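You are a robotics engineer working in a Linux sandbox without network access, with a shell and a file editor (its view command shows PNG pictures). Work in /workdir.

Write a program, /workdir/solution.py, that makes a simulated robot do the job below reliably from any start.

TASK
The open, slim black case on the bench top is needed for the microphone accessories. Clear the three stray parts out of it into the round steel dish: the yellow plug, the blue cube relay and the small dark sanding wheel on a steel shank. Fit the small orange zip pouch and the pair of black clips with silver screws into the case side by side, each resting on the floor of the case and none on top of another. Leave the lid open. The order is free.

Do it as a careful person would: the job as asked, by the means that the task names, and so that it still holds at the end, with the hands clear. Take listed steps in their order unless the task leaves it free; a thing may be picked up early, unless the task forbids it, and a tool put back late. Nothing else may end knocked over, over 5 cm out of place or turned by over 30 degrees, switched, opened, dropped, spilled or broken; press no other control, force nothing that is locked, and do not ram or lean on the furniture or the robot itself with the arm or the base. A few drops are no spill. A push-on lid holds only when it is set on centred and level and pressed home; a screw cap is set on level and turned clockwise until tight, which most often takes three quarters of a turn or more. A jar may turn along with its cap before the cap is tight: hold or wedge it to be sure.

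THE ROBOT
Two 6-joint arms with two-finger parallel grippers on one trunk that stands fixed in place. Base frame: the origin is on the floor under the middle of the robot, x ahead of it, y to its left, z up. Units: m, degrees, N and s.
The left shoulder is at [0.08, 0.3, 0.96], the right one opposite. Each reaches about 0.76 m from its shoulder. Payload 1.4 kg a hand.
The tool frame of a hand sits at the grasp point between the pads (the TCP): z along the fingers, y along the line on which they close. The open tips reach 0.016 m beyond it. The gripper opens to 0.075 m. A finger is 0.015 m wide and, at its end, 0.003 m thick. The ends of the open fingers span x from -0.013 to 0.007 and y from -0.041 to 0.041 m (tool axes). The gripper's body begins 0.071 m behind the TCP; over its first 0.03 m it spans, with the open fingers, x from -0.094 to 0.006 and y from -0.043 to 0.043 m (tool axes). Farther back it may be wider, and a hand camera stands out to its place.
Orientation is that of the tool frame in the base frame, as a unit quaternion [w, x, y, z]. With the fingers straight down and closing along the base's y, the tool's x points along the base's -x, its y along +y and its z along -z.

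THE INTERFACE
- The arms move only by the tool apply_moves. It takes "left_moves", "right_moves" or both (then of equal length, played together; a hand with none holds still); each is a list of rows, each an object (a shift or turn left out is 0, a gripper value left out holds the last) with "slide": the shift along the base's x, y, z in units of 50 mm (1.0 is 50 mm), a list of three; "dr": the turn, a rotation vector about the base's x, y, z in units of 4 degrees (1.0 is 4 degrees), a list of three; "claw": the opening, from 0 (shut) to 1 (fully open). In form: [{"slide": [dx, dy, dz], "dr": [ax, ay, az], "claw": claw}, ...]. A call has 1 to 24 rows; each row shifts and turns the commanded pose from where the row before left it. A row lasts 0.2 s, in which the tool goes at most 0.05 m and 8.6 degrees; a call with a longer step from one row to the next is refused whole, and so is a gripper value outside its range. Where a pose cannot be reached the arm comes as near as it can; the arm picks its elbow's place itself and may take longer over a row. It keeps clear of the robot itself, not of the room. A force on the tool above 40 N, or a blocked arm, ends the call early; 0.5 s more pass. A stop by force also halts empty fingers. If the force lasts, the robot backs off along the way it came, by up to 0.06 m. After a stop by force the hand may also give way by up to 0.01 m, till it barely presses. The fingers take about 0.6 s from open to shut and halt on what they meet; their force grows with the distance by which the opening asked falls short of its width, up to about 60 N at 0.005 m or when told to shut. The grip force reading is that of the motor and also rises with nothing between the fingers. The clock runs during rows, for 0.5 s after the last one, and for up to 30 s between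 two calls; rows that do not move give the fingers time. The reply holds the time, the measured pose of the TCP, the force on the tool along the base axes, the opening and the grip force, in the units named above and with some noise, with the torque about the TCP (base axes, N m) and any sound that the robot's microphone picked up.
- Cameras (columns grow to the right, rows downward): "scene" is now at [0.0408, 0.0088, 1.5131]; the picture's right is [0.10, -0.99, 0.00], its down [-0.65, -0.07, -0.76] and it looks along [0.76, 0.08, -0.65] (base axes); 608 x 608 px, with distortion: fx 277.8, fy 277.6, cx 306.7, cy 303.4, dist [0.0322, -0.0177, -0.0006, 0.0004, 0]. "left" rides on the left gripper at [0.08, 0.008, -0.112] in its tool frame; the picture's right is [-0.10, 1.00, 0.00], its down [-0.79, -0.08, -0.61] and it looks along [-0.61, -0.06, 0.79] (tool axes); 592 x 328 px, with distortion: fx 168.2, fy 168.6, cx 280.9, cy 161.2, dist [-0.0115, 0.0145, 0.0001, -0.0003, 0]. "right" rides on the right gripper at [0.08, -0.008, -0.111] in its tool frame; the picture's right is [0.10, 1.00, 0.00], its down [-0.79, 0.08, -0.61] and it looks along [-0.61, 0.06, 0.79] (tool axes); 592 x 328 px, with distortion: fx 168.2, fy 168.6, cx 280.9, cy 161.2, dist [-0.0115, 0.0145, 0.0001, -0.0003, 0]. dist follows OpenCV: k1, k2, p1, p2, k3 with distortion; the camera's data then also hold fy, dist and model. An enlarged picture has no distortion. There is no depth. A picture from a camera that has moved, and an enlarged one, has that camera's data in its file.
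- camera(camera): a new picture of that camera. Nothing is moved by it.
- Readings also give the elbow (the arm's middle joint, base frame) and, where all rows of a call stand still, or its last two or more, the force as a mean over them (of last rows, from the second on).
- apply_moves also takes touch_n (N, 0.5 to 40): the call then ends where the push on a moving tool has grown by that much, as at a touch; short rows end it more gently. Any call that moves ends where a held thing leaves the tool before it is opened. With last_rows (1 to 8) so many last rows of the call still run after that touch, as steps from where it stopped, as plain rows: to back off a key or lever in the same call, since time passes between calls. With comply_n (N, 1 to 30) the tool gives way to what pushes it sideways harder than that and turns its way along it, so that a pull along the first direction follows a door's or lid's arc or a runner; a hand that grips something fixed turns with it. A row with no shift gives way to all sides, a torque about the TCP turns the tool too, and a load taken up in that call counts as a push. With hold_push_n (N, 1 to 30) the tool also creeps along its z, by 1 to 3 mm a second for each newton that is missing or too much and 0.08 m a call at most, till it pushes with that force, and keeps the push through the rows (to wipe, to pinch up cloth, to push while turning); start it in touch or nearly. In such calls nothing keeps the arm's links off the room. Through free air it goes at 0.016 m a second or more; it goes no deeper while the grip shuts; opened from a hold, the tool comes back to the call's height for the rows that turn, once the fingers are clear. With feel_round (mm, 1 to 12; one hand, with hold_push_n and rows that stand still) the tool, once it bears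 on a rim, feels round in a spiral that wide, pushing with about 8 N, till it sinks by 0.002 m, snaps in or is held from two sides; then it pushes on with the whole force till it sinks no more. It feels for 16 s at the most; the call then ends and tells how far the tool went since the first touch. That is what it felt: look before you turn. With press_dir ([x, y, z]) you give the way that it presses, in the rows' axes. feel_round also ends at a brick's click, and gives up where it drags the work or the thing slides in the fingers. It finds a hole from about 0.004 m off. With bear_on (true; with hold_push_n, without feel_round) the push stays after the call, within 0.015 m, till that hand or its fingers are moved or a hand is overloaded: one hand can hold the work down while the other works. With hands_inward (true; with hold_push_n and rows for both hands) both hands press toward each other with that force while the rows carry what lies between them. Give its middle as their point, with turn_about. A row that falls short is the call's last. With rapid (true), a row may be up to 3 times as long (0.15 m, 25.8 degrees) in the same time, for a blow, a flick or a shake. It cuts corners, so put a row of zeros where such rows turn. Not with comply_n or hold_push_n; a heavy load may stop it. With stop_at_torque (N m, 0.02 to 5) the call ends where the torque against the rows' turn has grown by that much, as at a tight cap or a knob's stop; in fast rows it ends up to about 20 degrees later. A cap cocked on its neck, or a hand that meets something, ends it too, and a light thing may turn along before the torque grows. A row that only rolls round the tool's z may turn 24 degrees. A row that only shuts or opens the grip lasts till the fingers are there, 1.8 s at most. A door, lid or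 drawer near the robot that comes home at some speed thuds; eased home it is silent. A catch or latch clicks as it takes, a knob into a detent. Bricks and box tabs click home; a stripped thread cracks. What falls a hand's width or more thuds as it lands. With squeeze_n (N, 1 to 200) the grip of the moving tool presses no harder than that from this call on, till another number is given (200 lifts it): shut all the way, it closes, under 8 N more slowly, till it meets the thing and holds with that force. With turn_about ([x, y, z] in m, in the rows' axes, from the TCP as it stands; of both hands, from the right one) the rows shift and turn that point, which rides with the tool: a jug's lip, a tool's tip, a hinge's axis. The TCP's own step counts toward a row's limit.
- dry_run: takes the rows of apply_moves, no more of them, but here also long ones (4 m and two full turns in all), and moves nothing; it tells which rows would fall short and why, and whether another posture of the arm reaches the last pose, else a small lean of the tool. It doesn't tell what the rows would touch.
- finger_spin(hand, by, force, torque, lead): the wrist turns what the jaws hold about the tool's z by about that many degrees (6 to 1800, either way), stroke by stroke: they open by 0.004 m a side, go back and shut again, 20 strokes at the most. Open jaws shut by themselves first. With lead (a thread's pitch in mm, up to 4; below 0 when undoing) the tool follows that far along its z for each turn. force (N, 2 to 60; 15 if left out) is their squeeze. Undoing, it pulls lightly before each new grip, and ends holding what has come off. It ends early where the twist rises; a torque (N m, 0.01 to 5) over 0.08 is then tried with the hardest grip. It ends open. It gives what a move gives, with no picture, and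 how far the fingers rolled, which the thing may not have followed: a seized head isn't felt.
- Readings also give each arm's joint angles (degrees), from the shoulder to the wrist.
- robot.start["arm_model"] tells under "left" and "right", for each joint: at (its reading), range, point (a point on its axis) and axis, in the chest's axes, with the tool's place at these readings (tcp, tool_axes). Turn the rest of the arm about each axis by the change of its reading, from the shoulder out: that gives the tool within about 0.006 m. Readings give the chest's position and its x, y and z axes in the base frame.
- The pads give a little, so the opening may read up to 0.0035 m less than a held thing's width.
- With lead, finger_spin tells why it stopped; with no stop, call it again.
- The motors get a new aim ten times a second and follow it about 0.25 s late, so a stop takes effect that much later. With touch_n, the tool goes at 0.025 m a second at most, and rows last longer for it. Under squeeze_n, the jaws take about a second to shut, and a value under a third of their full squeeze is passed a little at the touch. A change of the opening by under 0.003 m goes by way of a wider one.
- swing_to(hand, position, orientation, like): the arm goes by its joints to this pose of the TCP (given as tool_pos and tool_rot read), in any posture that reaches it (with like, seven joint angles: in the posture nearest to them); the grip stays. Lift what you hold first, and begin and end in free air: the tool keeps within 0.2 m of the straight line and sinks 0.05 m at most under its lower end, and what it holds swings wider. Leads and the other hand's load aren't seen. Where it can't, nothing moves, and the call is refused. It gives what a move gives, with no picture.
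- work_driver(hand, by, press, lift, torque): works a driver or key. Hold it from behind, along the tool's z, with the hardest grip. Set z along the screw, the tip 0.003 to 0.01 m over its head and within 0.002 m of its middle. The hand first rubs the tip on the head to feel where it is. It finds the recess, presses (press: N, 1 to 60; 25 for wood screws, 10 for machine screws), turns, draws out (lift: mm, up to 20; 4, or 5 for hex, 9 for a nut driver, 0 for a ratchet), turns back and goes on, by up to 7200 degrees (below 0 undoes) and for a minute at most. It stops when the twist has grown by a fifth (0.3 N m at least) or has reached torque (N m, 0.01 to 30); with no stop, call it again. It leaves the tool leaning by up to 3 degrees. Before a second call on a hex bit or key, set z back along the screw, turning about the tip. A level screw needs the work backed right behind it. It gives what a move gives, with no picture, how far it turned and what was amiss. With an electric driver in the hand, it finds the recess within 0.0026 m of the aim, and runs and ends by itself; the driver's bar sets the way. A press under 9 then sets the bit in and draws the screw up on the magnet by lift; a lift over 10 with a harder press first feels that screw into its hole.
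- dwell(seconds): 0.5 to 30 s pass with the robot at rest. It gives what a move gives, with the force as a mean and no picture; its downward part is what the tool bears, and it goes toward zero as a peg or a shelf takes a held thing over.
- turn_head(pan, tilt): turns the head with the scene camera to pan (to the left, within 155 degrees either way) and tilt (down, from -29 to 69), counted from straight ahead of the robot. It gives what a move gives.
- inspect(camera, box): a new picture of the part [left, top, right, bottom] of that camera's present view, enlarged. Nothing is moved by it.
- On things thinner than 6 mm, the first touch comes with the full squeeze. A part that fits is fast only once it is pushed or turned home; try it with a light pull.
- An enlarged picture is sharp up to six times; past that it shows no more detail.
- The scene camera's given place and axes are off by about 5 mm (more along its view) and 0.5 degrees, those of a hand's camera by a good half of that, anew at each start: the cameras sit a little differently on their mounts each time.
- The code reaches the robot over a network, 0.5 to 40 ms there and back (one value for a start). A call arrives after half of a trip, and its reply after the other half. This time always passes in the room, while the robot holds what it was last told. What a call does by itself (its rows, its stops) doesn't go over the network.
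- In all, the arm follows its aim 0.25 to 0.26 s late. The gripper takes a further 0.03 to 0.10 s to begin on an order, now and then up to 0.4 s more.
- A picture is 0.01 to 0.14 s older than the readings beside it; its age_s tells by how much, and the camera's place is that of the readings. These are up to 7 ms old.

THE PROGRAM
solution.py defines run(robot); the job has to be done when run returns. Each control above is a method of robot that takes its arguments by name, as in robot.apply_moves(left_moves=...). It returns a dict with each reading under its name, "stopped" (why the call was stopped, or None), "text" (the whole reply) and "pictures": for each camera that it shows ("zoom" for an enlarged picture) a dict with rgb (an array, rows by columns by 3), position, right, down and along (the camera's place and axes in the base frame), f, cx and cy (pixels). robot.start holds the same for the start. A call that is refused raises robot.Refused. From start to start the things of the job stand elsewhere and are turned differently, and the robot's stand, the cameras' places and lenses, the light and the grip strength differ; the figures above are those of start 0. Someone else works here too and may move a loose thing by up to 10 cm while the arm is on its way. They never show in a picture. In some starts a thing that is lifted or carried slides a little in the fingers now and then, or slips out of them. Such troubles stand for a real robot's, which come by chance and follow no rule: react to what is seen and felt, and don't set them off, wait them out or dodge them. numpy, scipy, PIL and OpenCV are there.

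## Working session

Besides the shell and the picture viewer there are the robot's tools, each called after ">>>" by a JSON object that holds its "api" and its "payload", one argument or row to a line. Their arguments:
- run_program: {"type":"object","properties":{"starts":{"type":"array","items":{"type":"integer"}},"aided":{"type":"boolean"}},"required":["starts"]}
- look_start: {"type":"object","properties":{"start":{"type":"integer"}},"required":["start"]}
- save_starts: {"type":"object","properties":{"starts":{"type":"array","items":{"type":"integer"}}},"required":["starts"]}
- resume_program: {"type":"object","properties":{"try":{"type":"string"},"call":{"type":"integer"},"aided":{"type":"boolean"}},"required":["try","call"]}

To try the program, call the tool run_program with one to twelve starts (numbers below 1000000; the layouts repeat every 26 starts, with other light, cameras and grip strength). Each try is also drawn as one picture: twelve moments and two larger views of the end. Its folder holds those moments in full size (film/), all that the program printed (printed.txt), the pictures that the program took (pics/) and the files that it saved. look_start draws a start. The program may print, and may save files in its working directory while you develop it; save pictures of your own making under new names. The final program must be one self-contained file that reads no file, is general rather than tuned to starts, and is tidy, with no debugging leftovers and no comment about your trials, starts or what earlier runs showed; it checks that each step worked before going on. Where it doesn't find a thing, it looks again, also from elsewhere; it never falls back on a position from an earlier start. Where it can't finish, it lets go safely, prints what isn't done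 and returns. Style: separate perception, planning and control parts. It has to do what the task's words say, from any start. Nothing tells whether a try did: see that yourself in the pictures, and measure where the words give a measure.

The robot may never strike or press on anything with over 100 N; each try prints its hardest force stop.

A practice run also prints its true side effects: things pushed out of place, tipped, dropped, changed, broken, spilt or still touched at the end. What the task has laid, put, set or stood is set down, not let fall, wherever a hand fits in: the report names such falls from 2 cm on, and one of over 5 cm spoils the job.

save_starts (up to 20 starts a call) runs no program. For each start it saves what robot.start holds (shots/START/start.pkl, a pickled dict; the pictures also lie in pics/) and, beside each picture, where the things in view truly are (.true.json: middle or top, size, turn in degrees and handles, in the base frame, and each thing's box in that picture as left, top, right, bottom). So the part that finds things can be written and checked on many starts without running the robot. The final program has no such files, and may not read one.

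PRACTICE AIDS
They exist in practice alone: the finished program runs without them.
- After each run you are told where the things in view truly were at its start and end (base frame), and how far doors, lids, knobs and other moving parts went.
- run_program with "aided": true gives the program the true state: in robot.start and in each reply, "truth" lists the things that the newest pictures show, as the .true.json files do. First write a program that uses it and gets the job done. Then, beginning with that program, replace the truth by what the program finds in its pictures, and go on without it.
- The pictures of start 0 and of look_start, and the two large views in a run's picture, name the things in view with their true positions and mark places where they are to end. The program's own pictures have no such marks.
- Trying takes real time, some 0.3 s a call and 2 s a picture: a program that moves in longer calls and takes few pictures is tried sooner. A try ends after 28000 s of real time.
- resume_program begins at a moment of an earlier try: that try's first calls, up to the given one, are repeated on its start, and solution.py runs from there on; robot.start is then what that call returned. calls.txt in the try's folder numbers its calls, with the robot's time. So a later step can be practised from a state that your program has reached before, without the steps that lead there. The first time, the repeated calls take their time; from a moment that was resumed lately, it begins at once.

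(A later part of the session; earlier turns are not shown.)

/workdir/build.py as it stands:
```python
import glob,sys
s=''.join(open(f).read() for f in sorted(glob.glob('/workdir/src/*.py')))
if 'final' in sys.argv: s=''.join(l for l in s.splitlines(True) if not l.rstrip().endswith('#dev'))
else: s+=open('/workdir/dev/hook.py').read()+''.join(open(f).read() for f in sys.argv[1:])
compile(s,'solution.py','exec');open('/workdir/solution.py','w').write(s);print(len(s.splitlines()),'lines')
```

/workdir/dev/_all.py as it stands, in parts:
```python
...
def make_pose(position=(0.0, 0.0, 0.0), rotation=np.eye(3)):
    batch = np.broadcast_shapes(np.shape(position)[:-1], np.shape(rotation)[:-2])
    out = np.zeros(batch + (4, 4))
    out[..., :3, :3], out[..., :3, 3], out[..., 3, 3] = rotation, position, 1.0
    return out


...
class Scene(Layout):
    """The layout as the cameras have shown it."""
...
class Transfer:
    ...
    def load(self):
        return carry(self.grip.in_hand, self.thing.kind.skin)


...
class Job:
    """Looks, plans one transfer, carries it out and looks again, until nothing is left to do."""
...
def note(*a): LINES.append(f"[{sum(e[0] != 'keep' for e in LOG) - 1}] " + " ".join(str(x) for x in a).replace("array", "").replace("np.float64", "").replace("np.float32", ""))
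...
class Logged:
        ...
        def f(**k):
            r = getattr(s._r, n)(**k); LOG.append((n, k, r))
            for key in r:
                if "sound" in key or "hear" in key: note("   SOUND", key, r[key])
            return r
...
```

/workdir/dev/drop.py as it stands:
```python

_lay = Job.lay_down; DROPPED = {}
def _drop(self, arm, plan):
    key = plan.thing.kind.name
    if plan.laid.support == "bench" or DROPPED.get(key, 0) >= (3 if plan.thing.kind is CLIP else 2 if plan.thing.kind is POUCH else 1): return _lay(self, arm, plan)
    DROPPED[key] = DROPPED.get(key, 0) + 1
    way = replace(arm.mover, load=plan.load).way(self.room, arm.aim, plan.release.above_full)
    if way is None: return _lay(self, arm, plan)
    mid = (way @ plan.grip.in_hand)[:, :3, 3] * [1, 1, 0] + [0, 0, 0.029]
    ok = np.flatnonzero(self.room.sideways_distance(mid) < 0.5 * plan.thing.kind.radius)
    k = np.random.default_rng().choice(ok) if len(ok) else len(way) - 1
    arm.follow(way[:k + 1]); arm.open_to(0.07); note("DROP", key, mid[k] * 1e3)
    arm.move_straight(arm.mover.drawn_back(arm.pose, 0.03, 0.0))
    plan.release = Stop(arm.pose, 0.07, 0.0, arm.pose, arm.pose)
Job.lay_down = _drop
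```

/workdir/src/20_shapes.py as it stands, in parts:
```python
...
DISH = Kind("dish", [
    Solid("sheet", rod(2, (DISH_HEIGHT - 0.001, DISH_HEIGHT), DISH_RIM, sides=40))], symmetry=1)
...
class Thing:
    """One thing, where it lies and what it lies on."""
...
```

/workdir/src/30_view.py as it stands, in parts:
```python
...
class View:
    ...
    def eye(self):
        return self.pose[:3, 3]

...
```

>>> {"api": "run_program", "payload": {
  "starts": [1041,1042,1051,1054,1057,1059,1061]
}}

```text
start 1041: the program ran to its end; ended at 367 s after 221 calls; force stops 0; side effects: none; picture: runs/017_start1041/film.png
truly, at the start (base frame, m): flap wheel middle [0.64, 0.173, 0.865], turned -90.0 degrees; steel parts dish middle [0.573, -0.122, 0.861], turned -179.0 degrees; relay middle [0.64, 0.24, 0.867], turned -90.0 degrees; power connector middle [0.64, 0.295, 0.861], turned -90.0 degrees; zip pouch middle [0.508, 0.346, 0.851], turned 82.0 degrees; microphone case top [0.665, 0.25, 0.854], turned -91.0 degrees; microphone clip middle [0.531, 0.137, 0.853], turned 35.0 degrees; microphone clip middle [0.504, 0.232, 0.853], turned -26.0 degrees; microphone case middle [0.665, 0.25, 0.855], turned -91.0 degrees; borescope case right catch middle [0.553, 0.538, 0.873], turned to -0.0 degrees (shut 0.0, open 85.0); tool case middle [0.589, -0.455, 0.655], turned -88.0 degrees; tool case middle [0.589, -0.455, 0.615], turned -89.0 degrees; microphone case lid middle [0.755, 0.248, 0.929], turned to 100.0 degrees (shut 0.0, open 100.0); tool case middle [0.589, -0.455, 0.575], turned -90.0 degrees; zip pouch middle [0.6, -0.255, 0.54], turned -90.0 degrees; parts box middle [0.59, -0.07, 0.615], turned -92.0 degrees
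truly, at the end (base frame, m): flap wheel middle [0.607, -0.137, 0.864], turned -122.0 degrees; steel parts dish middle [0.572, -0.122, 0.861], turned -180.0 degrees; relay middle [0.595, -0.102, 0.867], turned -131.0 degrees; power connector middle [0.539, -0.111, 0.861], turned -131.0 degrees; zip pouch middle [0.664, 0.19, 0.865], turned -64.0 degrees; microphone case top [0.665, 0.25, 0.854], turned -91.0 degrees; microphone clip middle [0.681, 0.346, 0.867], turned -5.0 degrees; microphone clip middle [0.657, 0.275, 0.867], turned -4.0 degrees; borescope case right catch middle [0.553, 0.538, 0.873], turned to -0.0 degrees (shut 0.0, open 85.0); borescope case left catch middle [0.553, 0.682, 0.873], turned to -0.0 degrees (shut 0.0, open 85.0)
truly, parts that move: borescope case right catch turns from 0 (shut) to 85 (open) degrees: -0 at the start, -0 to -0 on the way, -0 at the end; microphone case lid turns from 0 (shut) to 100 (open) degrees: 100 at the start, 99.9 to 100 on the way, 100 at the end; borescope case left catch turns from 0 (shut) to 85 (open) degrees: -0 at the start, -0 to -0 on the way, -0 at the end; borescope case lid turns from 0 (shut) to 108 (open) degrees: 108 at the start, 108 to 108 on the way, 108 at the end
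The job is done.

start 1042: the program ran to its end; ended at 400 s after 246 calls; force stops 0; side effects: none; picture: runs/017_start1042/film.png
truly, at the start (base frame, m): flap wheel middle [0.64, 0.123, 0.865], turned -90.0 degrees; steel parts dish middle [0.586, -0.128, 0.861], turned -17.0 degrees; relay middle [0.64, 0.19, 0.867], turned -90.0 degrees; power connector middle [0.64, 0.245, 0.861], turned -90.0 degrees; zip pouch middle [0.506, 0.288, 0.851], turned 164.0 degrees; microphone case top [0.665, 0.2, 0.854], turned -91.0 degrees; microphone clip middle [0.488, 0.09, 0.853], turned -9.0 degrees; microphone clip middle [0.489, 0.182, 0.853], turned -27.0 degrees; borescope case right catch middle [0.553, 0.488, 0.873], turned to -0.0 degrees (shut 0.0, open 85.0); microphone case middle [0.665, 0.2, 0.855], turned -91.0 degrees; tool case middle [0.589, -0.505, 0.655], turned -88.0 degrees; borescope case left catch middle [0.553, 0.632, 0.873], turned to -0.0 degrees (shut 0.0, open 85.0); microphone case lid middle [0.755, 0.198, 0.929], turned to 100.0 degrees (shut 0.0, open 100.0); parts box middle [0.59, -0.12, 0.615], turned -92.0 degrees; tool case middle [0.589, -0.505, 0.615], turned -89.0 degrees; zip pouch middle [0.6, -0.305, 0.54], turned -90.0 degrees
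truly, at the end (base frame, m): flap wheel middle [0.578, -0.163, 0.864], turned 171.0 degrees; steel parts dish middle [0.586, -0.128, 0.861], turned -18.0 degrees; relay middle [0.59, -0.104, 0.867], turned -123.0 degrees; power connector middle [0.604, -0.136, 0.861], turned -147.0 degrees; zip pouch middle [0.664, 0.15, 0.865], turned 109.0 degrees; microphone case top [0.665, 0.2, 0.854], turned -91.0 degrees; microphone clip middle [0.672, 0.291, 0.867], turned 1.0 degrees; microphone clip middle [0.658, 0.24, 0.867], turned 0.0 degrees; borescope case right catch middle [0.553, 0.488, 0.873], turned to -0.0 degrees (shut 0.0, open 85.0); borescope case left catch middle [0.553, 0.632, 0.873], turned to -0.0 degrees (shut 0.0, open 85.0); borescope case middle [0.718, 0.56, 0.867], turned -90.0 degrees
truly, parts that move: borescope case right catch turns from 0 (shut) to 85 (open) degrees: -0 at the start, -0 to -0 on the way, -0 at the end; borescope case left catch turns from 0 (shut) to 85 (open) degrees: -0 at the start, -0 to -0 on the way, -0 at the end; microphone case lid turns from 0 (shut) to 100 (open) degrees: 100 at the start, 100 to 100 on the way, 100 at the end; borescope case lid turns from 0 (shut) to 108 (open) degrees: 108 at the start, 108 to 108 on the way, 108 at the end
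The job is done.

start 1051: the program ran to its end; ended at 442 s after 280 calls; force stops 0; side effects: none; picture: runs/017_start1051/film.png
truly, at the start (base frame, m): flap wheel middle [0.64, 0.123, 0.865], turned -90.0 degrees; steel parts dish middle [0.569, -0.171, 0.861], turned 148.0 degrees; relay middle [0.64, 0.19, 0.867], turned -90.0 degrees; power connector middle [0.64, 0.245, 0.861], turned -90.0 degrees; zip pouch middle [0.49, 0.319, 0.851], turned 100.0 degrees; microphone case top [0.665, 0.2, 0.854], turned -91.0 degrees; microphone clip middle [0.542, 0.123, 0.853], turned 43.0 degrees; microphone clip middle [0.552, 0.2, 0.853], turned -87.0 degrees; borescope case right catch middle [0.553, 0.488, 0.873], turned to -0.0 degrees (shut 0.0, open 85.0); microphone case middle [0.665, 0.2, 0.855], turned -91.0 degrees; tool case middle [0.589, -0.505, 0.655], turned -88.0 degrees; borescope case left catch middle [0.553, 0.632, 0.873], turned to -0.0 degrees (shut 0.0, open 85.0); microphone case lid middle [0.755, 0.198, 0.929], turned to 100.0 degrees (shut 0.0, open 100.0); parts box middle [0.59, -0.12, 0.615], turned -92.0 degrees; tool case middle [0.589, -0.505, 0.615], turned -89.0 degrees; zip pouch middle [0.6, -0.305, 0.54], turned -90.0 degrees
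truly, at the end (base frame, m): flap wheel middle [0.575, -0.135, 0.864], turned 178.0 degrees; steel parts dish middle [0.569, -0.171, 0.861], turned 148.0 degrees; relay middle [0.609, -0.168, 0.867], turned -166.0 degrees; power connector middle [0.577, -0.204, 0.861], turned -134.0 degrees; zip pouch middle [0.67, 0.199, 0.865], turned 120.0 degrees; microphone case top [0.665, 0.2, 0.854], turned -91.0 degrees; microphone clip middle [0.66, 0.119, 0.867], turned -8.0 degrees; microphone clip middle [0.667, 0.288, 0.867], turned -3.0 degrees; borescope case right catch middle [0.553, 0.488, 0.873], turned to -0.0 degrees (shut 0.0, open 85.0); borescope case left catch middle [0.553, 0.632, 0.873], turned to -0.0 degrees (shut 0.0, open 85.0)
truly, parts that move: borescope case right catch turns from 0 (shut) to 85 (open) degrees: -0 at the start, -0 to -0 on the way, -0 at the end; borescope case left catch turns from 0 (shut) to 85 (open) degrees: -0 at the start, -0 to -0 on the way, -0 at the end; microphone case lid turns from 0 (shut) to 100 (open) degrees: 100 at the start, 100 to 100 on the way, 100 at the end; borescope case lid turns from 0 (shut) to 108 (open) degrees: 108 at the start, 108 to 108 on the way, 108 at the end
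The job is done.

start 1054: the program ran to its end; ended at 465 s after 290 calls; force stops 0; side effects: none; picture: runs/017_start1054/film.png
truly, at the start (base frame, m): flap wheel middle [0.609, 0.082, 0.865], turned -91.0 degrees; steel parts dish middle [0.629, -0.112, 0.861], turned -83.0 degrees; relay middle [0.61, 0.149, 0.867], turned -91.0 degrees; power connector middle [0.611, 0.204, 0.861], turned -91.0 degrees; zip pouch middle [0.519, 0.271, 0.851], turned 70.0 degrees; microphone case top [0.635, 0.159, 0.854], turned -92.0 degrees; microphone clip middle [0.498, 0.075, 0.853], turned 78.0 degrees; microphone clip middle [0.484, 0.147, 0.853], turned -22.0 degrees; borescope case right catch middle [0.553, 0.438, 0.873], turned to -0.0 degrees (shut 0.0, open 85.0); microphone case middle [0.635, 0.159, 0.855], turned -92.0 degrees; borescope case left catch middle [0.553, 0.582, 0.873], turned to -0.0 degrees (shut 0.0, open 85.0); parts box middle [0.59, -0.17, 0.615], turned -92.0 degrees; microphone case lid middle [0.725, 0.156, 0.929], turned to 100.0 degrees (shut 0.0, open 100.0); borescope case middle [0.718, 0.51, 0.867], turned -90.0 degrees; tool case middle [0.589, -0.555, 0.655], turned -88.0 degrees; zip pouch middle [0.6, -0.355, 0.54], turned -90.0 degrees
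truly, at the end (base frame, m): flap wheel middle [0.644, -0.126, 0.864], turned -177.0 degrees; steel parts dish middle [0.629, -0.112, 0.861], turned -82.0 degrees; relay middle [0.588, -0.107, 0.867], turned -169.0 degrees; power connector middle [0.631, -0.077, 0.861], turned -155.0 degrees; zip pouch middle [0.632, 0.221, 0.865], turned -81.0 degrees; microphone case top [0.635, 0.158, 0.854], turned -92.0 degrees; microphone clip middle [0.637, 0.063, 0.867], turned 176.0 degrees; microphone clip middle [0.629, 0.129, 0.867], turned -5.0 degrees; borescope case right catch middle [0.553, 0.438, 0.873], turned to -0.0 degrees (shut 0.0, open 85.0); borescope case left catch middle [0.553, 0.582, 0.873], turned to -0.0 degrees (shut 0.0, open 85.0)
truly, parts that move: borescope case right catch turns from 0 (shut) to 85 (open) degrees: -0 at the start, -0 to -0 on the way, -0 at the end; borescope case left catch turns from 0 (shut) to 85 (open) degrees: -0 at the start, -0 to -0 on the way, -0 at the end; microphone case lid turns from 0 (shut) to 100 (open) degrees: 100 at the start, 100 to 100 on the way, 100 at the end; borescope case lid turns from 0 (shut) to 108 (open) degrees: 108 at the start, 108 to 108 on the way, 108 at the end
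The job is done.

start 1057: the program ran to its end; ended at 391 s after 238 calls; force stops 0; side effects: none; picture: runs/017_start1057/film.png
truly, at the start (base frame, m): flap wheel middle [0.632, 0.111, 0.865], turned -81.0 degrees; steel parts dish middle [0.616, -0.064, 0.861], turned -113.0 degrees; relay middle [0.622, 0.177, 0.867], turned -81.0 degrees; power connector middle [0.613, 0.232, 0.861], turned -81.0 degrees; zip pouch middle [0.494, 0.287, 0.851], turned -8.0 degrees; microphone case top [0.645, 0.191, 0.854], turned -82.0 degrees; microphone clip middle [0.53, 0.104, 0.853], turned 111.0 degrees; microphone clip middle [0.501, 0.197, 0.853], turned -157.0 degrees; borescope case right catch middle [0.553, 0.488, 0.873], turned to -0.0 degrees (shut 0.0, open 85.0); microphone case middle [0.645, 0.191, 0.855], turned -82.0 degrees; microphone case lid middle [0.734, 0.203, 0.929], turned to 100.0 degrees (shut 0.0, open 100.0); tool case middle [0.589, -0.505, 0.655], turned -88.0 degrees; borescope case left catch middle [0.553, 0.632, 0.873], turned to -0.0 degrees (shut 0.0, open 85.0); parts box middle [0.59, -0.12, 0.615], turned -92.0 degrees; tool case middle [0.589, -0.505, 0.615], turned -89.0 degrees; zip pouch middle [0.6, -0.305, 0.54], turned -90.0 degrees
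truly, at the end (base frame, m): flap wheel middle [0.606, -0.081, 0.864], turned -121.0 degrees; steel parts dish middle [0.616, -0.064, 0.861], turned -113.0 degrees; relay middle [0.594, -0.048, 0.867], turned -115.0 degrees; power connector middle [0.636, -0.066, 0.861], turned -117.0 degrees; zip pouch middle [0.641, 0.202, 0.865], turned -67.0 degrees; microphone case top [0.644, 0.189, 0.854], turned -82.0 degrees; microphone clip middle [0.653, 0.098, 0.867], turned 175.0 degrees; microphone clip middle [0.622, 0.28, 0.867], turned -172.0 degrees; borescope case right catch middle [0.553, 0.488, 0.873], turned to -0.0 degrees (shut 0.0, open 85.0); borescope case left catch middle [0.553, 0.632, 0.873], turned to -0.0 degrees (shut 0.0, open 85.0)
truly, parts that move: borescope case right catch turns from 0 (shut) to 85 (open) degrees: -0 at the start, -0 to -0 on the way, -0 at the end; microphone case lid turns from 0 (shut) to 100 (open) degrees: 100 at the start, 100 to 100 on the way, 100 at the end; borescope case left catch turns from 0 (shut) to 85 (open) degrees: -0 at the start, -0 to -0 on the way, -0 at the end; borescope case lid turns from 0 (shut) to 108 (open) degrees: 108 at the start, 108 to 108 on the way, 108 at the end
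The job is done.

start 1059: the program ran to its end; ended at 306 s after 187 calls; force stops 0; side effects: none; picture: runs/017_start1059/film.png
truly, at the start (base frame, m): flap wheel middle [0.614, 0.15, 0.865], turned -87.0 degrees; steel parts dish middle [0.563, -0.063, 0.861], turned -150.0 degrees; relay middle [0.61, 0.218, 0.867], turned -87.0 degrees; power connector middle [0.606, 0.272, 0.861], turned -87.0 degrees; zip pouch middle [0.494, 0.362, 0.851], turned 67.0 degrees; microphone case top [0.634, 0.229, 0.854], turned -88.0 degrees; microphone clip middle [0.49, 0.141, 0.853], turned -14.0 degrees; microphone clip middle [0.481, 0.237, 0.853], turned -146.0 degrees; microphone case middle [0.634, 0.229, 0.855], turned -88.0 degrees; borescope case right catch middle [0.553, 0.538, 0.873], turned to -0.0 degrees (shut 0.0, open 85.0); microphone case lid middle [0.724, 0.233, 0.929], turned to 100.0 degrees (shut 0.0, open 100.0); tool case middle [0.589, -0.455, 0.655], turned -88.0 degrees; tool case middle [0.589, -0.455, 0.615], turned -89.0 degrees; tool case middle [0.589, -0.455, 0.575], turned -90.0 degrees; zip pouch middle [0.6, -0.255, 0.54], turned -90.0 degrees; parts box middle [0.59, -0.07, 0.615], turned -92.0 degrees
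truly, at the end (base frame, m): flap wheel middle [0.572, -0.084, 0.864], turned -57.0 degrees; steel parts dish middle [0.563, -0.063, 0.861], turned -149.0 degrees; relay middle [0.591, -0.041, 0.867], turned -109.0 degrees; power connector middle [0.54, -0.041, 0.861], turned -130.0 degrees; zip pouch middle [0.642, 0.163, 0.865], turned -62.0 degrees; microphone case top [0.633, 0.227, 0.854], turned -88.0 degrees; microphone clip middle [0.626, 0.259, 0.867], turned 1.0 degrees; microphone clip middle [0.632, 0.315, 0.867], turned -167.0 degrees; borescope case right catch middle [0.553, 0.538, 0.873], turned to -0.0 degrees (shut 0.0, open 85.0); borescope case left catch middle [0.553, 0.682, 0.873], turned to -0.0 degrees (shut 0.0, open 85.0); microphone case middle [0.633, 0.227, 0.855], turned -88.0 degrees
truly, parts that move: borescope case right catch turns from 0 (shut) to 85 (open) degrees: -0 at the start, -0 to -0 on the way, -0 at the end; microphone case lid turns from 0 (shut) to 100 (open) degrees: 100 at the start, 100 to 100 on the way, 100 at the end; borescope case left catch turns from 0 (shut) to 85 (open) degrees: -0 at the start, -0 to -0 on the way, -0 at the end; borescope case lid turns from 0 (shut) to 108 (open) degrees: 108 at the start, 108 to 108 on the way, 108 at the end
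The job is done.

start 1061: the program ran to its end; ended at 416 s after 256 calls; force stops 0; side effects: none; picture: runs/017_start1061/film.png
truly, at the start (base frame, m): flap wheel middle [0.64, 0.073, 0.865], turned -90.0 degrees; steel parts dish middle [0.525, -0.228, 0.861], turned -1.0 degrees; relay middle [0.64, 0.14, 0.867], turned -90.0 degrees; power connector middle [0.64, 0.195, 0.861], turned -90.0 degrees; zip pouch middle [0.519, 0.238, 0.851], turned 170.0 degrees; microphone case top [0.665, 0.15, 0.854], turned -91.0 degrees; microphone clip middle [0.549, 0.035, 0.853], turned -166.0 degrees; microphone clip middle [0.554, 0.165, 0.853], turned -15.0 degrees; borescope case right catch middle [0.553, 0.438, 0.873], turned to -0.0 degrees (shut 0.0, open 85.0); microphone case middle [0.665, 0.15, 0.855], turned -91.0 degrees; borescope case left catch middle [0.553, 0.582, 0.873], turned to -0.0 degrees (shut 0.0, open 85.0); parts box middle [0.59, -0.17, 0.615], turned -92.0 degrees; borescope case middle [0.718, 0.51, 0.867], turned -90.0 degrees; tool case middle [0.589, -0.555, 0.655], turned -88.0 degrees; microphone case lid middle [0.755, 0.148, 0.929], turned to 100.0 degrees (shut 0.0, open 100.0); zip pouch middle [0.6, -0.355, 0.54], turned -90.0 degrees
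truly, at the end (base frame, m): flap wheel middle [0.557, -0.236, 0.864], turned -95.0 degrees; steel parts dish middle [0.525, -0.228, 0.861], turned 0.0 degrees; relay middle [0.529, -0.203, 0.867], turned -140.0 degrees; power connector middle [0.503, -0.25, 0.861], turned -146.0 degrees; zip pouch middle [0.667, 0.15, 0.865], turned 117.0 degrees; microphone case top [0.665, 0.15, 0.854], turned -91.0 degrees; microphone clip middle [0.672, 0.235, 0.867], turned -175.0 degrees; microphone clip middle [0.656, 0.068, 0.867], turned -5.0 degrees; borescope case right catch middle [0.553, 0.438, 0.873], turned to -0.0 degrees (shut 0.0, open 85.0); borescope case left catch middle [0.553, 0.582, 0.873], turned to -0.0 degrees (shut 0.0, open 85.0)
truly, parts that move: borescope case right catch turns from 0 (shut) to 85 (open) degrees: -0 at the start, -0 to -0 on the way, -0 at the end; borescope case left catch turns from 0 (shut) to 85 (open) degrees: -0 at the start, -0 to -0 on the way, -0 at the end; microphone case lid turns from 0 (shut) to 100 (open) degrees: 100 at the start, 100 to 100 on the way, 100 at the end; borescope case lid turns from 0 (shut) to 108 (open) degrees: 108 at the start, 108 to 108 on the way, 108 at the end
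The job is done.
```

```bash
cd /workdir; ls runs/017_start1041/pics | tail -4; ls runs/017_start1041/film; python3 - <<'EOF'
import cv2,glob,numpy as np,json
ims=[]
for d in sorted(glob.glob('runs/01[67]_*')):
    fs=[f for f in sorted(glob.glob(d+'/pics/*.png')) if json.load(open(f[:-4]+'.json'))['position'][2]>1.4]
    a,b=[cv2.resize(cv2.imread(f),(250,250),interpolation=cv2.INTER_AREA) for f in fs[-2:]]
    im=(255*(np.hstack([a,b])[20:215,30:430]/255.)**.6).astype(np.uint8);cv2.putText(im,d.split('start')[1],(4,16),0,.55,(0,255,255),1);ims.append(im)
ims+=[ims[0]*0]*2
cv2.imwrite('v/ends.png',np.vstack([np.hstack(ims[i:i+4]) for i in range(0,16,4)]))
EOF
```

```text
250_zoom.json
250_zoom.png
251_zoom.json
251_zoom.png
00_0s.png
01_59s.png
02_78s.png
03_92s.png
04_115s.png
05_141s.png
06_172s.png
07_207s.png
08_244s.png
09_276s.png
10_323s.png
11_367s.png
```

View /workdir/v/ends.png

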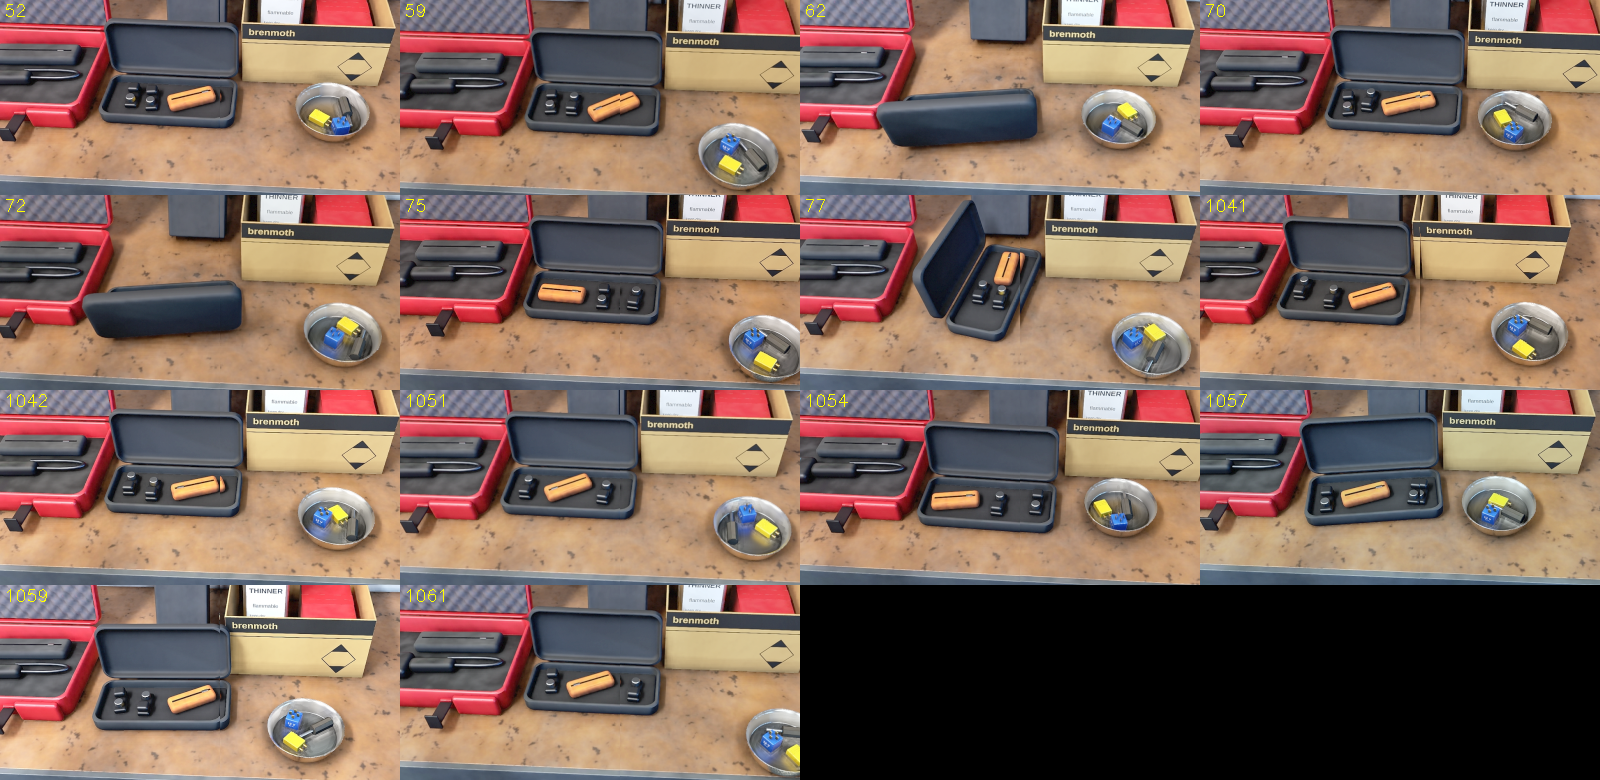

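```bash
cd /workdir; grep -h "clear" runs/016*/notes.txt | awk '{gsub(/[][]/," "); n=NF; if ($(n-3)>0.33 && ($n*$n+$(n-1)*$(n-1))>900) print}' | head; cat > dev/mix.py <<'EOF'

import os
_where = os.getcwd() + " " + str(globals().get("__file__"))
_run0 = _run
def _run(robot):
    dish = [t["centre"] for t in robot.start["truth"] if t["name"] == "steel parts dish"][0]
    case = [t for t in robot.start["truth"] if t["name"] == "microphone case"][-1]
    note("WHERE", _where, dish)
    if case["yaw"] > 45: Job.lay_down = _lay
    if abs(dish[0] - 0.563) < 0.002 and abs(dish[1] + 0.063) < 0.002:
        Job.lay_down = _lay; _search = Scene.search; count = [0]
        def search(self, view, kind, *a, **k):
            if kind is DISH and view.eye[2] > 0.5 and count[0] < 3:
                count[0] += 1; return Thing(kind, make_pose())
            fit = _search(self, view, kind, *a, **k)
            if kind is DISH: note("DISH", view.eye, fit.position * 1e3, fit.score)
            return fit
        Scene.search = search
    _run0(robot)
EOF
sed -i 's/(3 if plan.thing.kind is CLIP else 2 if plan.thing.kind is POUCH else 1)/(2 if plan.thing.kind is CLIP else 1)/' dev/drop.py; python3 build.py dev/drop.py dev/mix.py; python3 - <<'EOF'
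import pickle
L=pickle.load(open('/workdir/runs/011_start15/log.pkl','rb'));print([t for t in L[0][2]['truth'] if t['name'] in('microphone case','steel parts dish')])
EOF
```

```text
 47     clear black clip 0.0 0.67 bench   -7.8 -60.9 
2471 lines
[{'name': 'steel parts dish', 'centre': [0.637, -0.103, 0.861], 'size': [0.15, 0.146, 0.042], 'yaw': 14.0, 'tilt': 0, 'foot_top_z': [0.84, 0.882]}, {'name': 'microphone case', 'top': [0.641, 0.172, 0.854], 'size': [0.24, 0.095], 'yaw': 79.0}, {'name': 'microphone case', 'centre': [0.641, 0.172, 0.855], 'size': [0.27, 0.125, 0.03], 'yaw': 79.0, 'tilt': 0, 'foot_top_z': [0.84, 0.87]}]
```

>>> {"api": "run_program", "payload": {
  "starts": [36,1059,3,16,22,12],
  "aided": true
}}

```text
start 36: the program ran to its end; ended at 1057 s after 455 calls; force stops 0; side effects: none; picture: runs/018_start36/film.png
truly, at the start (base frame, m): steel parts dish middle [0.616, -0.104, 0.861], turned 104.0 degrees; power connector middle [0.667, 0.165, 0.861], turned 99.0 degrees; zip pouch middle [0.487, 0.33, 0.851], turned -112.0 degrees; microphone clip middle [0.489, 0.097, 0.853], turned 162.0 degrees; microphone clip middle [0.481, 0.175, 0.853], turned -74.0 degrees; microphone case lid middle [0.546, 0.194, 0.929], turned to 100.0 degrees (shut 0.0, open 100.0); borescope case right catch middle [0.553, 0.488, 0.873], turned to -0.0 degrees (shut 0.0, open 85.0); microphone case middle [0.635, 0.206, 0.855], turned 98.0 degrees; tool case middle [0.589, -0.505, 0.655], turned -88.0 degrees; borescope case left catch middle [0.553, 0.632, 0.873], turned to -0.0 degrees (shut 0.0, open 85.0); parts box middle [0.59, -0.12, 0.615], turned -92.0 degrees; tool case middle [0.589, -0.505, 0.615], turned -89.0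 degrees; zip pouch middle [0.6, -0.305, 0.54], turned -90.0 degrees; borescope case middle [0.718, 0.56, 0.867], turned -90.0 degrees; tool case middle [0.589, -0.505, 0.575], turned -90.0 degrees; borescope middle [0.708, 0.562, 0.868], turned -87.0 degrees
truly, at the end (base frame, m): flap wheel middle [0.595, -0.112, 0.864], turned 142.0 degrees; steel parts dish middle [0.616, -0.104, 0.861], turned 103.0 degrees; relay middle [0.636, -0.144, 0.873], turned -115.0 degrees; power connector middle [0.605, -0.075, 0.861], turned 143.0 degrees; zip pouch middle [0.619, 0.136, 0.865], turned 91.0 degrees; microphone case top [0.614, 0.199, 0.854], turned 97.0 degrees; microphone clip middle [0.607, 0.216, 0.867], turned 15.0 degrees; microphone clip middle [0.6, 0.259, 0.867], turned -163.0 degrees; borescope case right catch middle [0.553, 0.488, 0.873], turned to -0.0 degrees (shut 0.0, open 85.0); borescope case left catch middle [0.553, 0.632, 0.873], turned to -0.0 degrees (shut 0.0, open 85.0); microphone case lid middle [0.526, 0.188, 0.929], turned to 98.9 degrees (shut 0.0, open 100.0); microphone case middle [0.614, 0.199, 0.855], turned 97.0 degrees
truly, parts that move: microphone case lid turns from 0 (shut) to 100 (open) degrees: 100 at the start, 98.9 to 100 on the way, 98.9 at the end; borescope case right catch turns from 0 (shut) to 85 (open) degrees: -0 at the start, -0 to -0 on the way, -0 at the end; borescope case left catch turns from 0 (shut) to 85 (open) degrees: -0 at the start, -0 to -0 on the way, -0 at the end; borescope case lid turns from 0 (shut) to 108 (open) degrees: 108 at the start, 108 to 108 on the way, 108 at the end
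Not done: the black clip does not lie on the floor of the case.

start 1059: the program ran to its end; ended at 320 s after 183 calls; force stops 0; side effects: none; picture: runs/018_start1059/film.png
truly, at the start (base frame, m): flap wheel middle [0.614, 0.15, 0.865], turned -87.0 degrees; steel parts dish middle [0.563, -0.063, 0.861], turned -150.0 degrees; relay middle [0.61, 0.218, 0.867], turned -87.0 degrees; power connector middle [0.606, 0.272, 0.861], turned -87.0 degrees; zip pouch middle [0.494, 0.362, 0.851], turned 67.0 degrees; microphone case top [0.634, 0.229, 0.854], turned -88.0 degrees; microphone clip middle [0.49, 0.141, 0.853], turned -14.0 degrees; microphone clip middle [0.481, 0.237, 0.853], turned -146.0 degrees; microphone case middle [0.634, 0.229, 0.855], turned -88.0 degrees; borescope case right catch middle [0.553, 0.538, 0.873], turned to -0.0 degrees (shut 0.0, open 85.0); microphone case lid middle [0.724, 0.233, 0.929], turned to 100.0 degrees (shut 0.0, open 100.0); tool case middle [0.589, -0.455, 0.655], turned -88.0 degrees; tool case middle [0.589, -0.455, 0.615], turned -89.0 degrees; tool case middle [0.589, -0.455, 0.575], turned -90.0 degrees; zip pouch middle [0.6, -0.255, 0.54], turned -90.0 degrees; parts box middle [0.59, -0.07, 0.615], turned -92.0 degrees
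truly, at the end (base frame, m): flap wheel middle [0.562, -0.082, 0.864], turned -123.0 degrees; steel parts dish middle [0.563, -0.063, 0.861], turned -150.0 degrees; relay middle [0.566, -0.031, 0.867], turned -152.0 degrees; power connector middle [0.595, -0.065, 0.861], turned -126.0 degrees; zip pouch middle [0.633, 0.168, 0.865], turned -83.0 degrees; microphone case top [0.634, 0.228, 0.854], turned -88.0 degrees; microphone clip middle [0.623, 0.244, 0.867], turned 3.0 degrees; microphone clip middle [0.624, 0.318, 0.867], turned -179.0 degrees; borescope case right catch middle [0.553, 0.538, 0.873], turned to -0.0 degrees (shut 0.0, open 85.0); borescope case left catch middle [0.553, 0.682, 0.873], turned to -0.0 degrees (shut 0.0, open 85.0); microphone case middle [0.634, 0.228, 0.855], turned -88.0 degrees
truly, parts that move: borescope case right catch turns from 0 (shut) to 85 (open) degrees: -0 at the start, -0 to -0 on the way, -0 at the end; microphone case lid turns from 0 (shut) to 100 (open) degrees: 100 at the start, 100 to 100 on the way, 100 at the end; borescope case left catch turns from 0 (shut) to 85 (open) degrees: -0 at the start, -0 to -0 on the way, -0 at the end; borescope case lid turns from 0 (shut) to 108 (open) degrees: 108 at the start, 108 to 108 on the way, 108 at the end
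The job is done.

start 3: the program ran to its end; ended at 662 s after 302 calls; force stops 0; side effects: none; picture: runs/018_start3/film.png
truly, at the start (base frame, m): flap wheel middle [0.62, 0.171, 0.864], turned -93.0 degrees; steel parts dish middle [0.513, -0.004, 0.861], turned 177.0 degrees; relay middle [0.629, 0.239, 0.867], turned -93.0 degrees; power connector middle [0.632, 0.293, 0.861], turned -93.0 degrees; zip pouch middle [0.51, 0.34, 0.851], turned 159.0 degrees; microphone case top [0.654, 0.247, 0.854], turned -94.0 degrees; microphone clip middle [0.506, 0.164, 0.853], turned -59.0 degrees; microphone clip middle [0.511, 0.246, 0.853], turned -45.0 degrees; microphone case middle [0.654, 0.247, 0.855], turned -94.0 degrees; borescope case right catch middle [0.553, 0.538, 0.873], turned to -0.0 degrees (shut 0.0, open 85.0); tool case middle [0.589, -0.455, 0.655], turned -88.0 degrees; microphone case lid middle [0.744, 0.24, 0.929], turned to 99.8 degrees (shut 0.0, open 100.0); tool case middle [0.589, -0.455, 0.615], turned -89.0 degrees; tool case middle [0.589, -0.455, 0.575], turned -90.0 degrees; zip pouch middle [0.6, -0.255, 0.54], turned -90.0 degrees; parts box middle [0.59, -0.07, 0.615], turned -92.0 degrees
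truly, at the end (base frame, m): flap wheel middle [0.525, 0.029, 0.864], turned 175.0 degrees; steel parts dish middle [0.513, -0.004, 0.861], turned 177.0 degrees; relay middle [0.518, -0.036, 0.868], turned 48.0 degrees; power connector middle [0.546, -0.004, 0.861], turned 102.0 degrees; zip pouch middle [0.568, 0.25, 0.871], turned 129.0 degrees; microphone case top [0.654, 0.247, 0.854], turned -94.0 degrees; microphone clip middle [0.63, 0.285, 0.876], turned 7.0 degrees; microphone clip middle [0.656, 0.326, 0.867], turned 171.0 degrees; borescope case right catch middle [0.553, 0.538, 0.873], turned to -0.0 degrees (shut 0.0, open 85.0); borescope case left catch middle [0.553, 0.682, 0.873], turned to -0.0 degrees (shut 0.0, open 85.0)
truly, parts that move: borescope case right catch turns from 0 (shut) to 85 (open) degrees: -0 at the start, -0 to -0 on the way, -0 at the end; microphone case lid turns from 0 (shut) to 100 (open) degrees: 99.8 at the start, 99.8 to 99.9 on the way, 99.8 at the end; borescope case left catch turns from 0 (shut) to 85 (open) degrees: -0 at the start, -0 to -0 on the way, -0 at the end; borescope case lid turns from 0 (shut) to 108 (open) degrees: 108 at the start, 108 to 108 on the way, 108 at the end
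Not done: the orange pouch does not lie on the floor of the case.

start 16: the program ran to its end; ended at 1615 s after 697 calls; force stops 0; side effects: pouch tipped; picture: runs/018_start16/film.png
truly, at the start (base frame, m): flap wheel middle [0.64, 0.123, 0.865], turned -90.0 degrees; steel parts dish middle [0.591, -0.076, 0.861], turned -61.0 degrees; relay middle [0.64, 0.19, 0.867], turned -90.0 degrees; power connector middle [0.64, 0.245, 0.861], turned -90.0 degrees; zip pouch middle [0.502, 0.328, 0.851], turned 87.0 degrees; microphone case top [0.665, 0.2, 0.854], turned -91.0 degrees; microphone clip middle [0.492, 0.097, 0.853], turned 60.0 degrees; microphone clip middle [0.521, 0.183, 0.853], turned -21.0 degrees; borescope case right catch middle [0.553, 0.488, 0.873], turned to -0.0 degrees (shut 0.0, open 85.0); microphone case middle [0.665, 0.2, 0.855], turned -91.0 degrees; tool case middle [0.589, -0.505, 0.655], turned -88.0 degrees; borescope case left catch middle [0.553, 0.632, 0.873], turned to -0.0 degrees (shut 0.0, open 85.0); microphone case lid middle [0.755, 0.198, 0.929], turned to 100.0 degrees (shut 0.0, open 100.0); parts box middle [0.59, -0.12, 0.615], turned -92.0 degrees; tool case middle [0.589, -0.505, 0.615], turned -89.0 degrees; zip pouch middle [0.6, -0.305, 0.54], turned -90.0 degrees
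truly, at the end (base frame, m): flap wheel middle [0.584, -0.081, 0.864], turned 160.0 degrees; steel parts dish middle [0.591, -0.076, 0.861], turned -61.0 degrees; relay middle [0.616, -0.046, 0.868], turned 118.0 degrees; power connector middle [0.569, -0.048, 0.867], turned -34.0 degrees; zip pouch middle [0.714, 0.223, 0.865], turned -78.0 degrees; microphone case top [0.709, 0.219, 0.854], turned -109.0 degrees; microphone clip middle [0.636, 0.124, 0.877], turned 161.0 degrees; microphone clip middle [0.731, 0.304, 0.867], turned 173.0 degrees; borescope case right catch middle [0.553, 0.49, 0.873], turned to -0.0 degrees (shut 0.0, open 85.0); borescope case left catch middle [0.553, 0.634, 0.873], turned to -0.0 degrees (shut 0.0, open 85.0)
truly, parts that move: borescope case right catch turns from 0 (shut) to 85 (open) degrees: -0 at the start, -0 to -0 on the way, -0 at the end; borescope case left catch turns from 0 (shut) to 85 (open) degrees: -0 at the start, -0 to -0 on the way, -0 at the end; microphone case lid turns from 0 (shut) to 100 (open) degrees: 100 at the start, 99.7 to 100 on the way, 99.8 at the end; borescope case lid turns from 0 (shut) to 108 (open) degrees: 108 at the start, 108 to 108 on the way, 108 at the end
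Not done: the black clip does not lie on the floor of the case.

start 22: the program ran to its end; ended at 1340 s after 622 calls; force stops 0; side effects: none; picture: runs/018_start22/film.png
truly, at the start (base frame, m): flap wheel middle [0.64, 0.173, 0.865], turned -90.0 degrees; steel parts dish middle [0.539, -0.019, 0.861], turned 50.0 degrees; relay middle [0.64, 0.24, 0.867], turned -90.0 degrees; power connector middle [0.64, 0.295, 0.861], turned -90.0 degrees; zip pouch middle [0.526, 0.378, 0.851], turned 112.0 degrees; microphone case top [0.665, 0.25, 0.854], turned -91.0 degrees; microphone clip middle [0.545, 0.175, 0.853], turned -169.0 degrees; microphone clip middle [0.54, 0.266, 0.853], turned -34.0 degrees; microphone case middle [0.665, 0.25, 0.855], turned -91.0 degrees; borescope case right catch middle [0.553, 0.538, 0.873], turned to -0.0 degrees (shut 0.0, open 85.0); tool case middle [0.589, -0.455, 0.655], turned -88.0 degrees; microphone case lid middle [0.755, 0.248, 0.929], turned to 100.0 degrees (shut 0.0, open 100.0); tool case middle [0.589, -0.455, 0.615], turned -89.0 degrees; tool case middle [0.589, -0.455, 0.575], turned -90.0 degrees; zip pouch middle [0.6, -0.255, 0.54], turned -90.0 degrees; parts box middle [0.59, -0.07, 0.615], turned -92.0 degrees
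truly, at the end (base frame, m): flap wheel middle [0.541, -0.054, 0.864], turned 179.0 degrees; steel parts dish middle [0.539, -0.019, 0.861], turned 51.0 degrees; relay middle [0.572, -0.023, 0.868], turned 86.0 degrees; power connector middle [0.537, 0.007, 0.861], turned 173.0 degrees; zip pouch middle [0.668, 0.319, 0.865], turned -108.0 degrees; microphone case top [0.652, 0.276, 0.854], turned -89.0 degrees; microphone clip middle [0.653, 0.176, 0.867], turned -180.0 degrees; microphone clip middle [0.66, 0.227, 0.867], turned 15.0 degrees; borescope case right catch middle [0.553, 0.538, 0.873], turned to -0.0 degrees (shut 0.0, open 85.0); borescope case left catch middle [0.553, 0.682, 0.873], turned to -0.0 degrees (shut 0.0, open 85.0); microphone case middle [0.652, 0.276, 0.855], turned -89.0 degrees
truly, parts that move: borescope case right catch turns from 0 (shut) to 85 (open) degrees: -0 at the start, -0 to -0 on the way, -0 at the end; microphone case lid turns from 0 (shut) to 100 (open) degrees: 100 at the start, 99.9 to 100 on the way, 100 at the end; borescope case left catch turns from 0 (shut) to 85 (open) degrees: -0 at the start, -0 to -0 on the way, -0 at the end; borescope case lid turns from 0 (shut) to 108 (open) degrees: 108 at the start, 108 to 108 on the way, 108 at the end
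The job is done.

start 12: the program ran to its end; ended at 1712 s after 830 calls; force stops 0; side effects: none; picture: runs/018_start12/film.png
truly, at the start (base frame, m): flap wheel middle [0.64, 0.173, 0.865], turned -90.0 degrees; steel parts dish middle [0.608, -0.101, 0.861], turned 11.0 degrees; relay middle [0.64, 0.24, 0.867], turned -90.0 degrees; power connector middle [0.64, 0.295, 0.861], turned -90.0 degrees; zip pouch middle [0.5, 0.362, 0.851], turned 93.0 degrees; microphone case top [0.665, 0.25, 0.854], turned -91.0 degrees; microphone clip middle [0.492, 0.157, 0.853], turned -12.0 degrees; microphone clip middle [0.468, 0.233, 0.853], turned -88.0 degrees; microphone case middle [0.665, 0.25, 0.855], turned -91.0 degrees; borescope case right catch middle [0.553, 0.538, 0.873], turned to -0.0 degrees (shut 0.0, open 85.0); tool case middle [0.589, -0.455, 0.655], turned -88.0 degrees; microphone case lid middle [0.755, 0.248, 0.929], turned to 100.0 degrees (shut 0.0, open 100.0); tool case middle [0.589, -0.455, 0.615], turned -89.0 degrees; tool case middle [0.589, -0.455, 0.575], turned -90.0 degrees; zip pouch middle [0.6, -0.255, 0.54], turned -90.0 degrees; parts box middle [0.59, -0.07, 0.615], turned -92.0 degrees
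truly, at the end (base frame, m): flap wheel middle [0.587, -0.062, 0.891], turned -17.0 degrees; steel parts dish middle [0.608, -0.101, 0.861], turned 11.0 degrees; relay middle [0.576, -0.101, 0.867], turned -107.0 degrees; power connector middle [0.621, -0.076, 0.861], turned 127.0 degrees; zip pouch middle [0.579, 0.233, 0.872], turned -32.0 degrees; microphone case top [0.665, 0.25, 0.854], turned -91.0 degrees; microphone clip middle [0.54, 0.335, 0.853], turned 131.0 degrees; microphone clip middle [0.468, 0.233, 0.853], turned -88.0 degrees; borescope case right catch middle [0.553, 0.538, 0.873], turned to -0.0 degrees (shut 0.0, open 85.0); borescope case left catch middle [0.553, 0.682, 0.873], turned to -0.0 degrees (shut 0.0, open 85.0)
truly, parts that move: borescope case right catch turns from 0 (shut) to 85 (open) degrees: -0 at the start, -0 to -0 on the way, -0 at the end; microphone case lid turns from 0 (shut) to 100 (open) degrees: 100 at the start, 100 to 100 on the way, 100 at the end; borescope case left catch turns from 0 (shut) to 85 (open) degrees: -0 at the start, -0 to -0 on the way, -0 at the end; borescope case lid turns from 0 (shut) to 108 (open) degrees: 108 at the start, 108 to 108 on the way, 108 at the end
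Not done: the black clip does not lie on the floor of the case; the orange pouch does not lie on the floor of the case; the black clip does not lie on the floor of the case; the sanding wheel does not lie on the floor of the dish.
```

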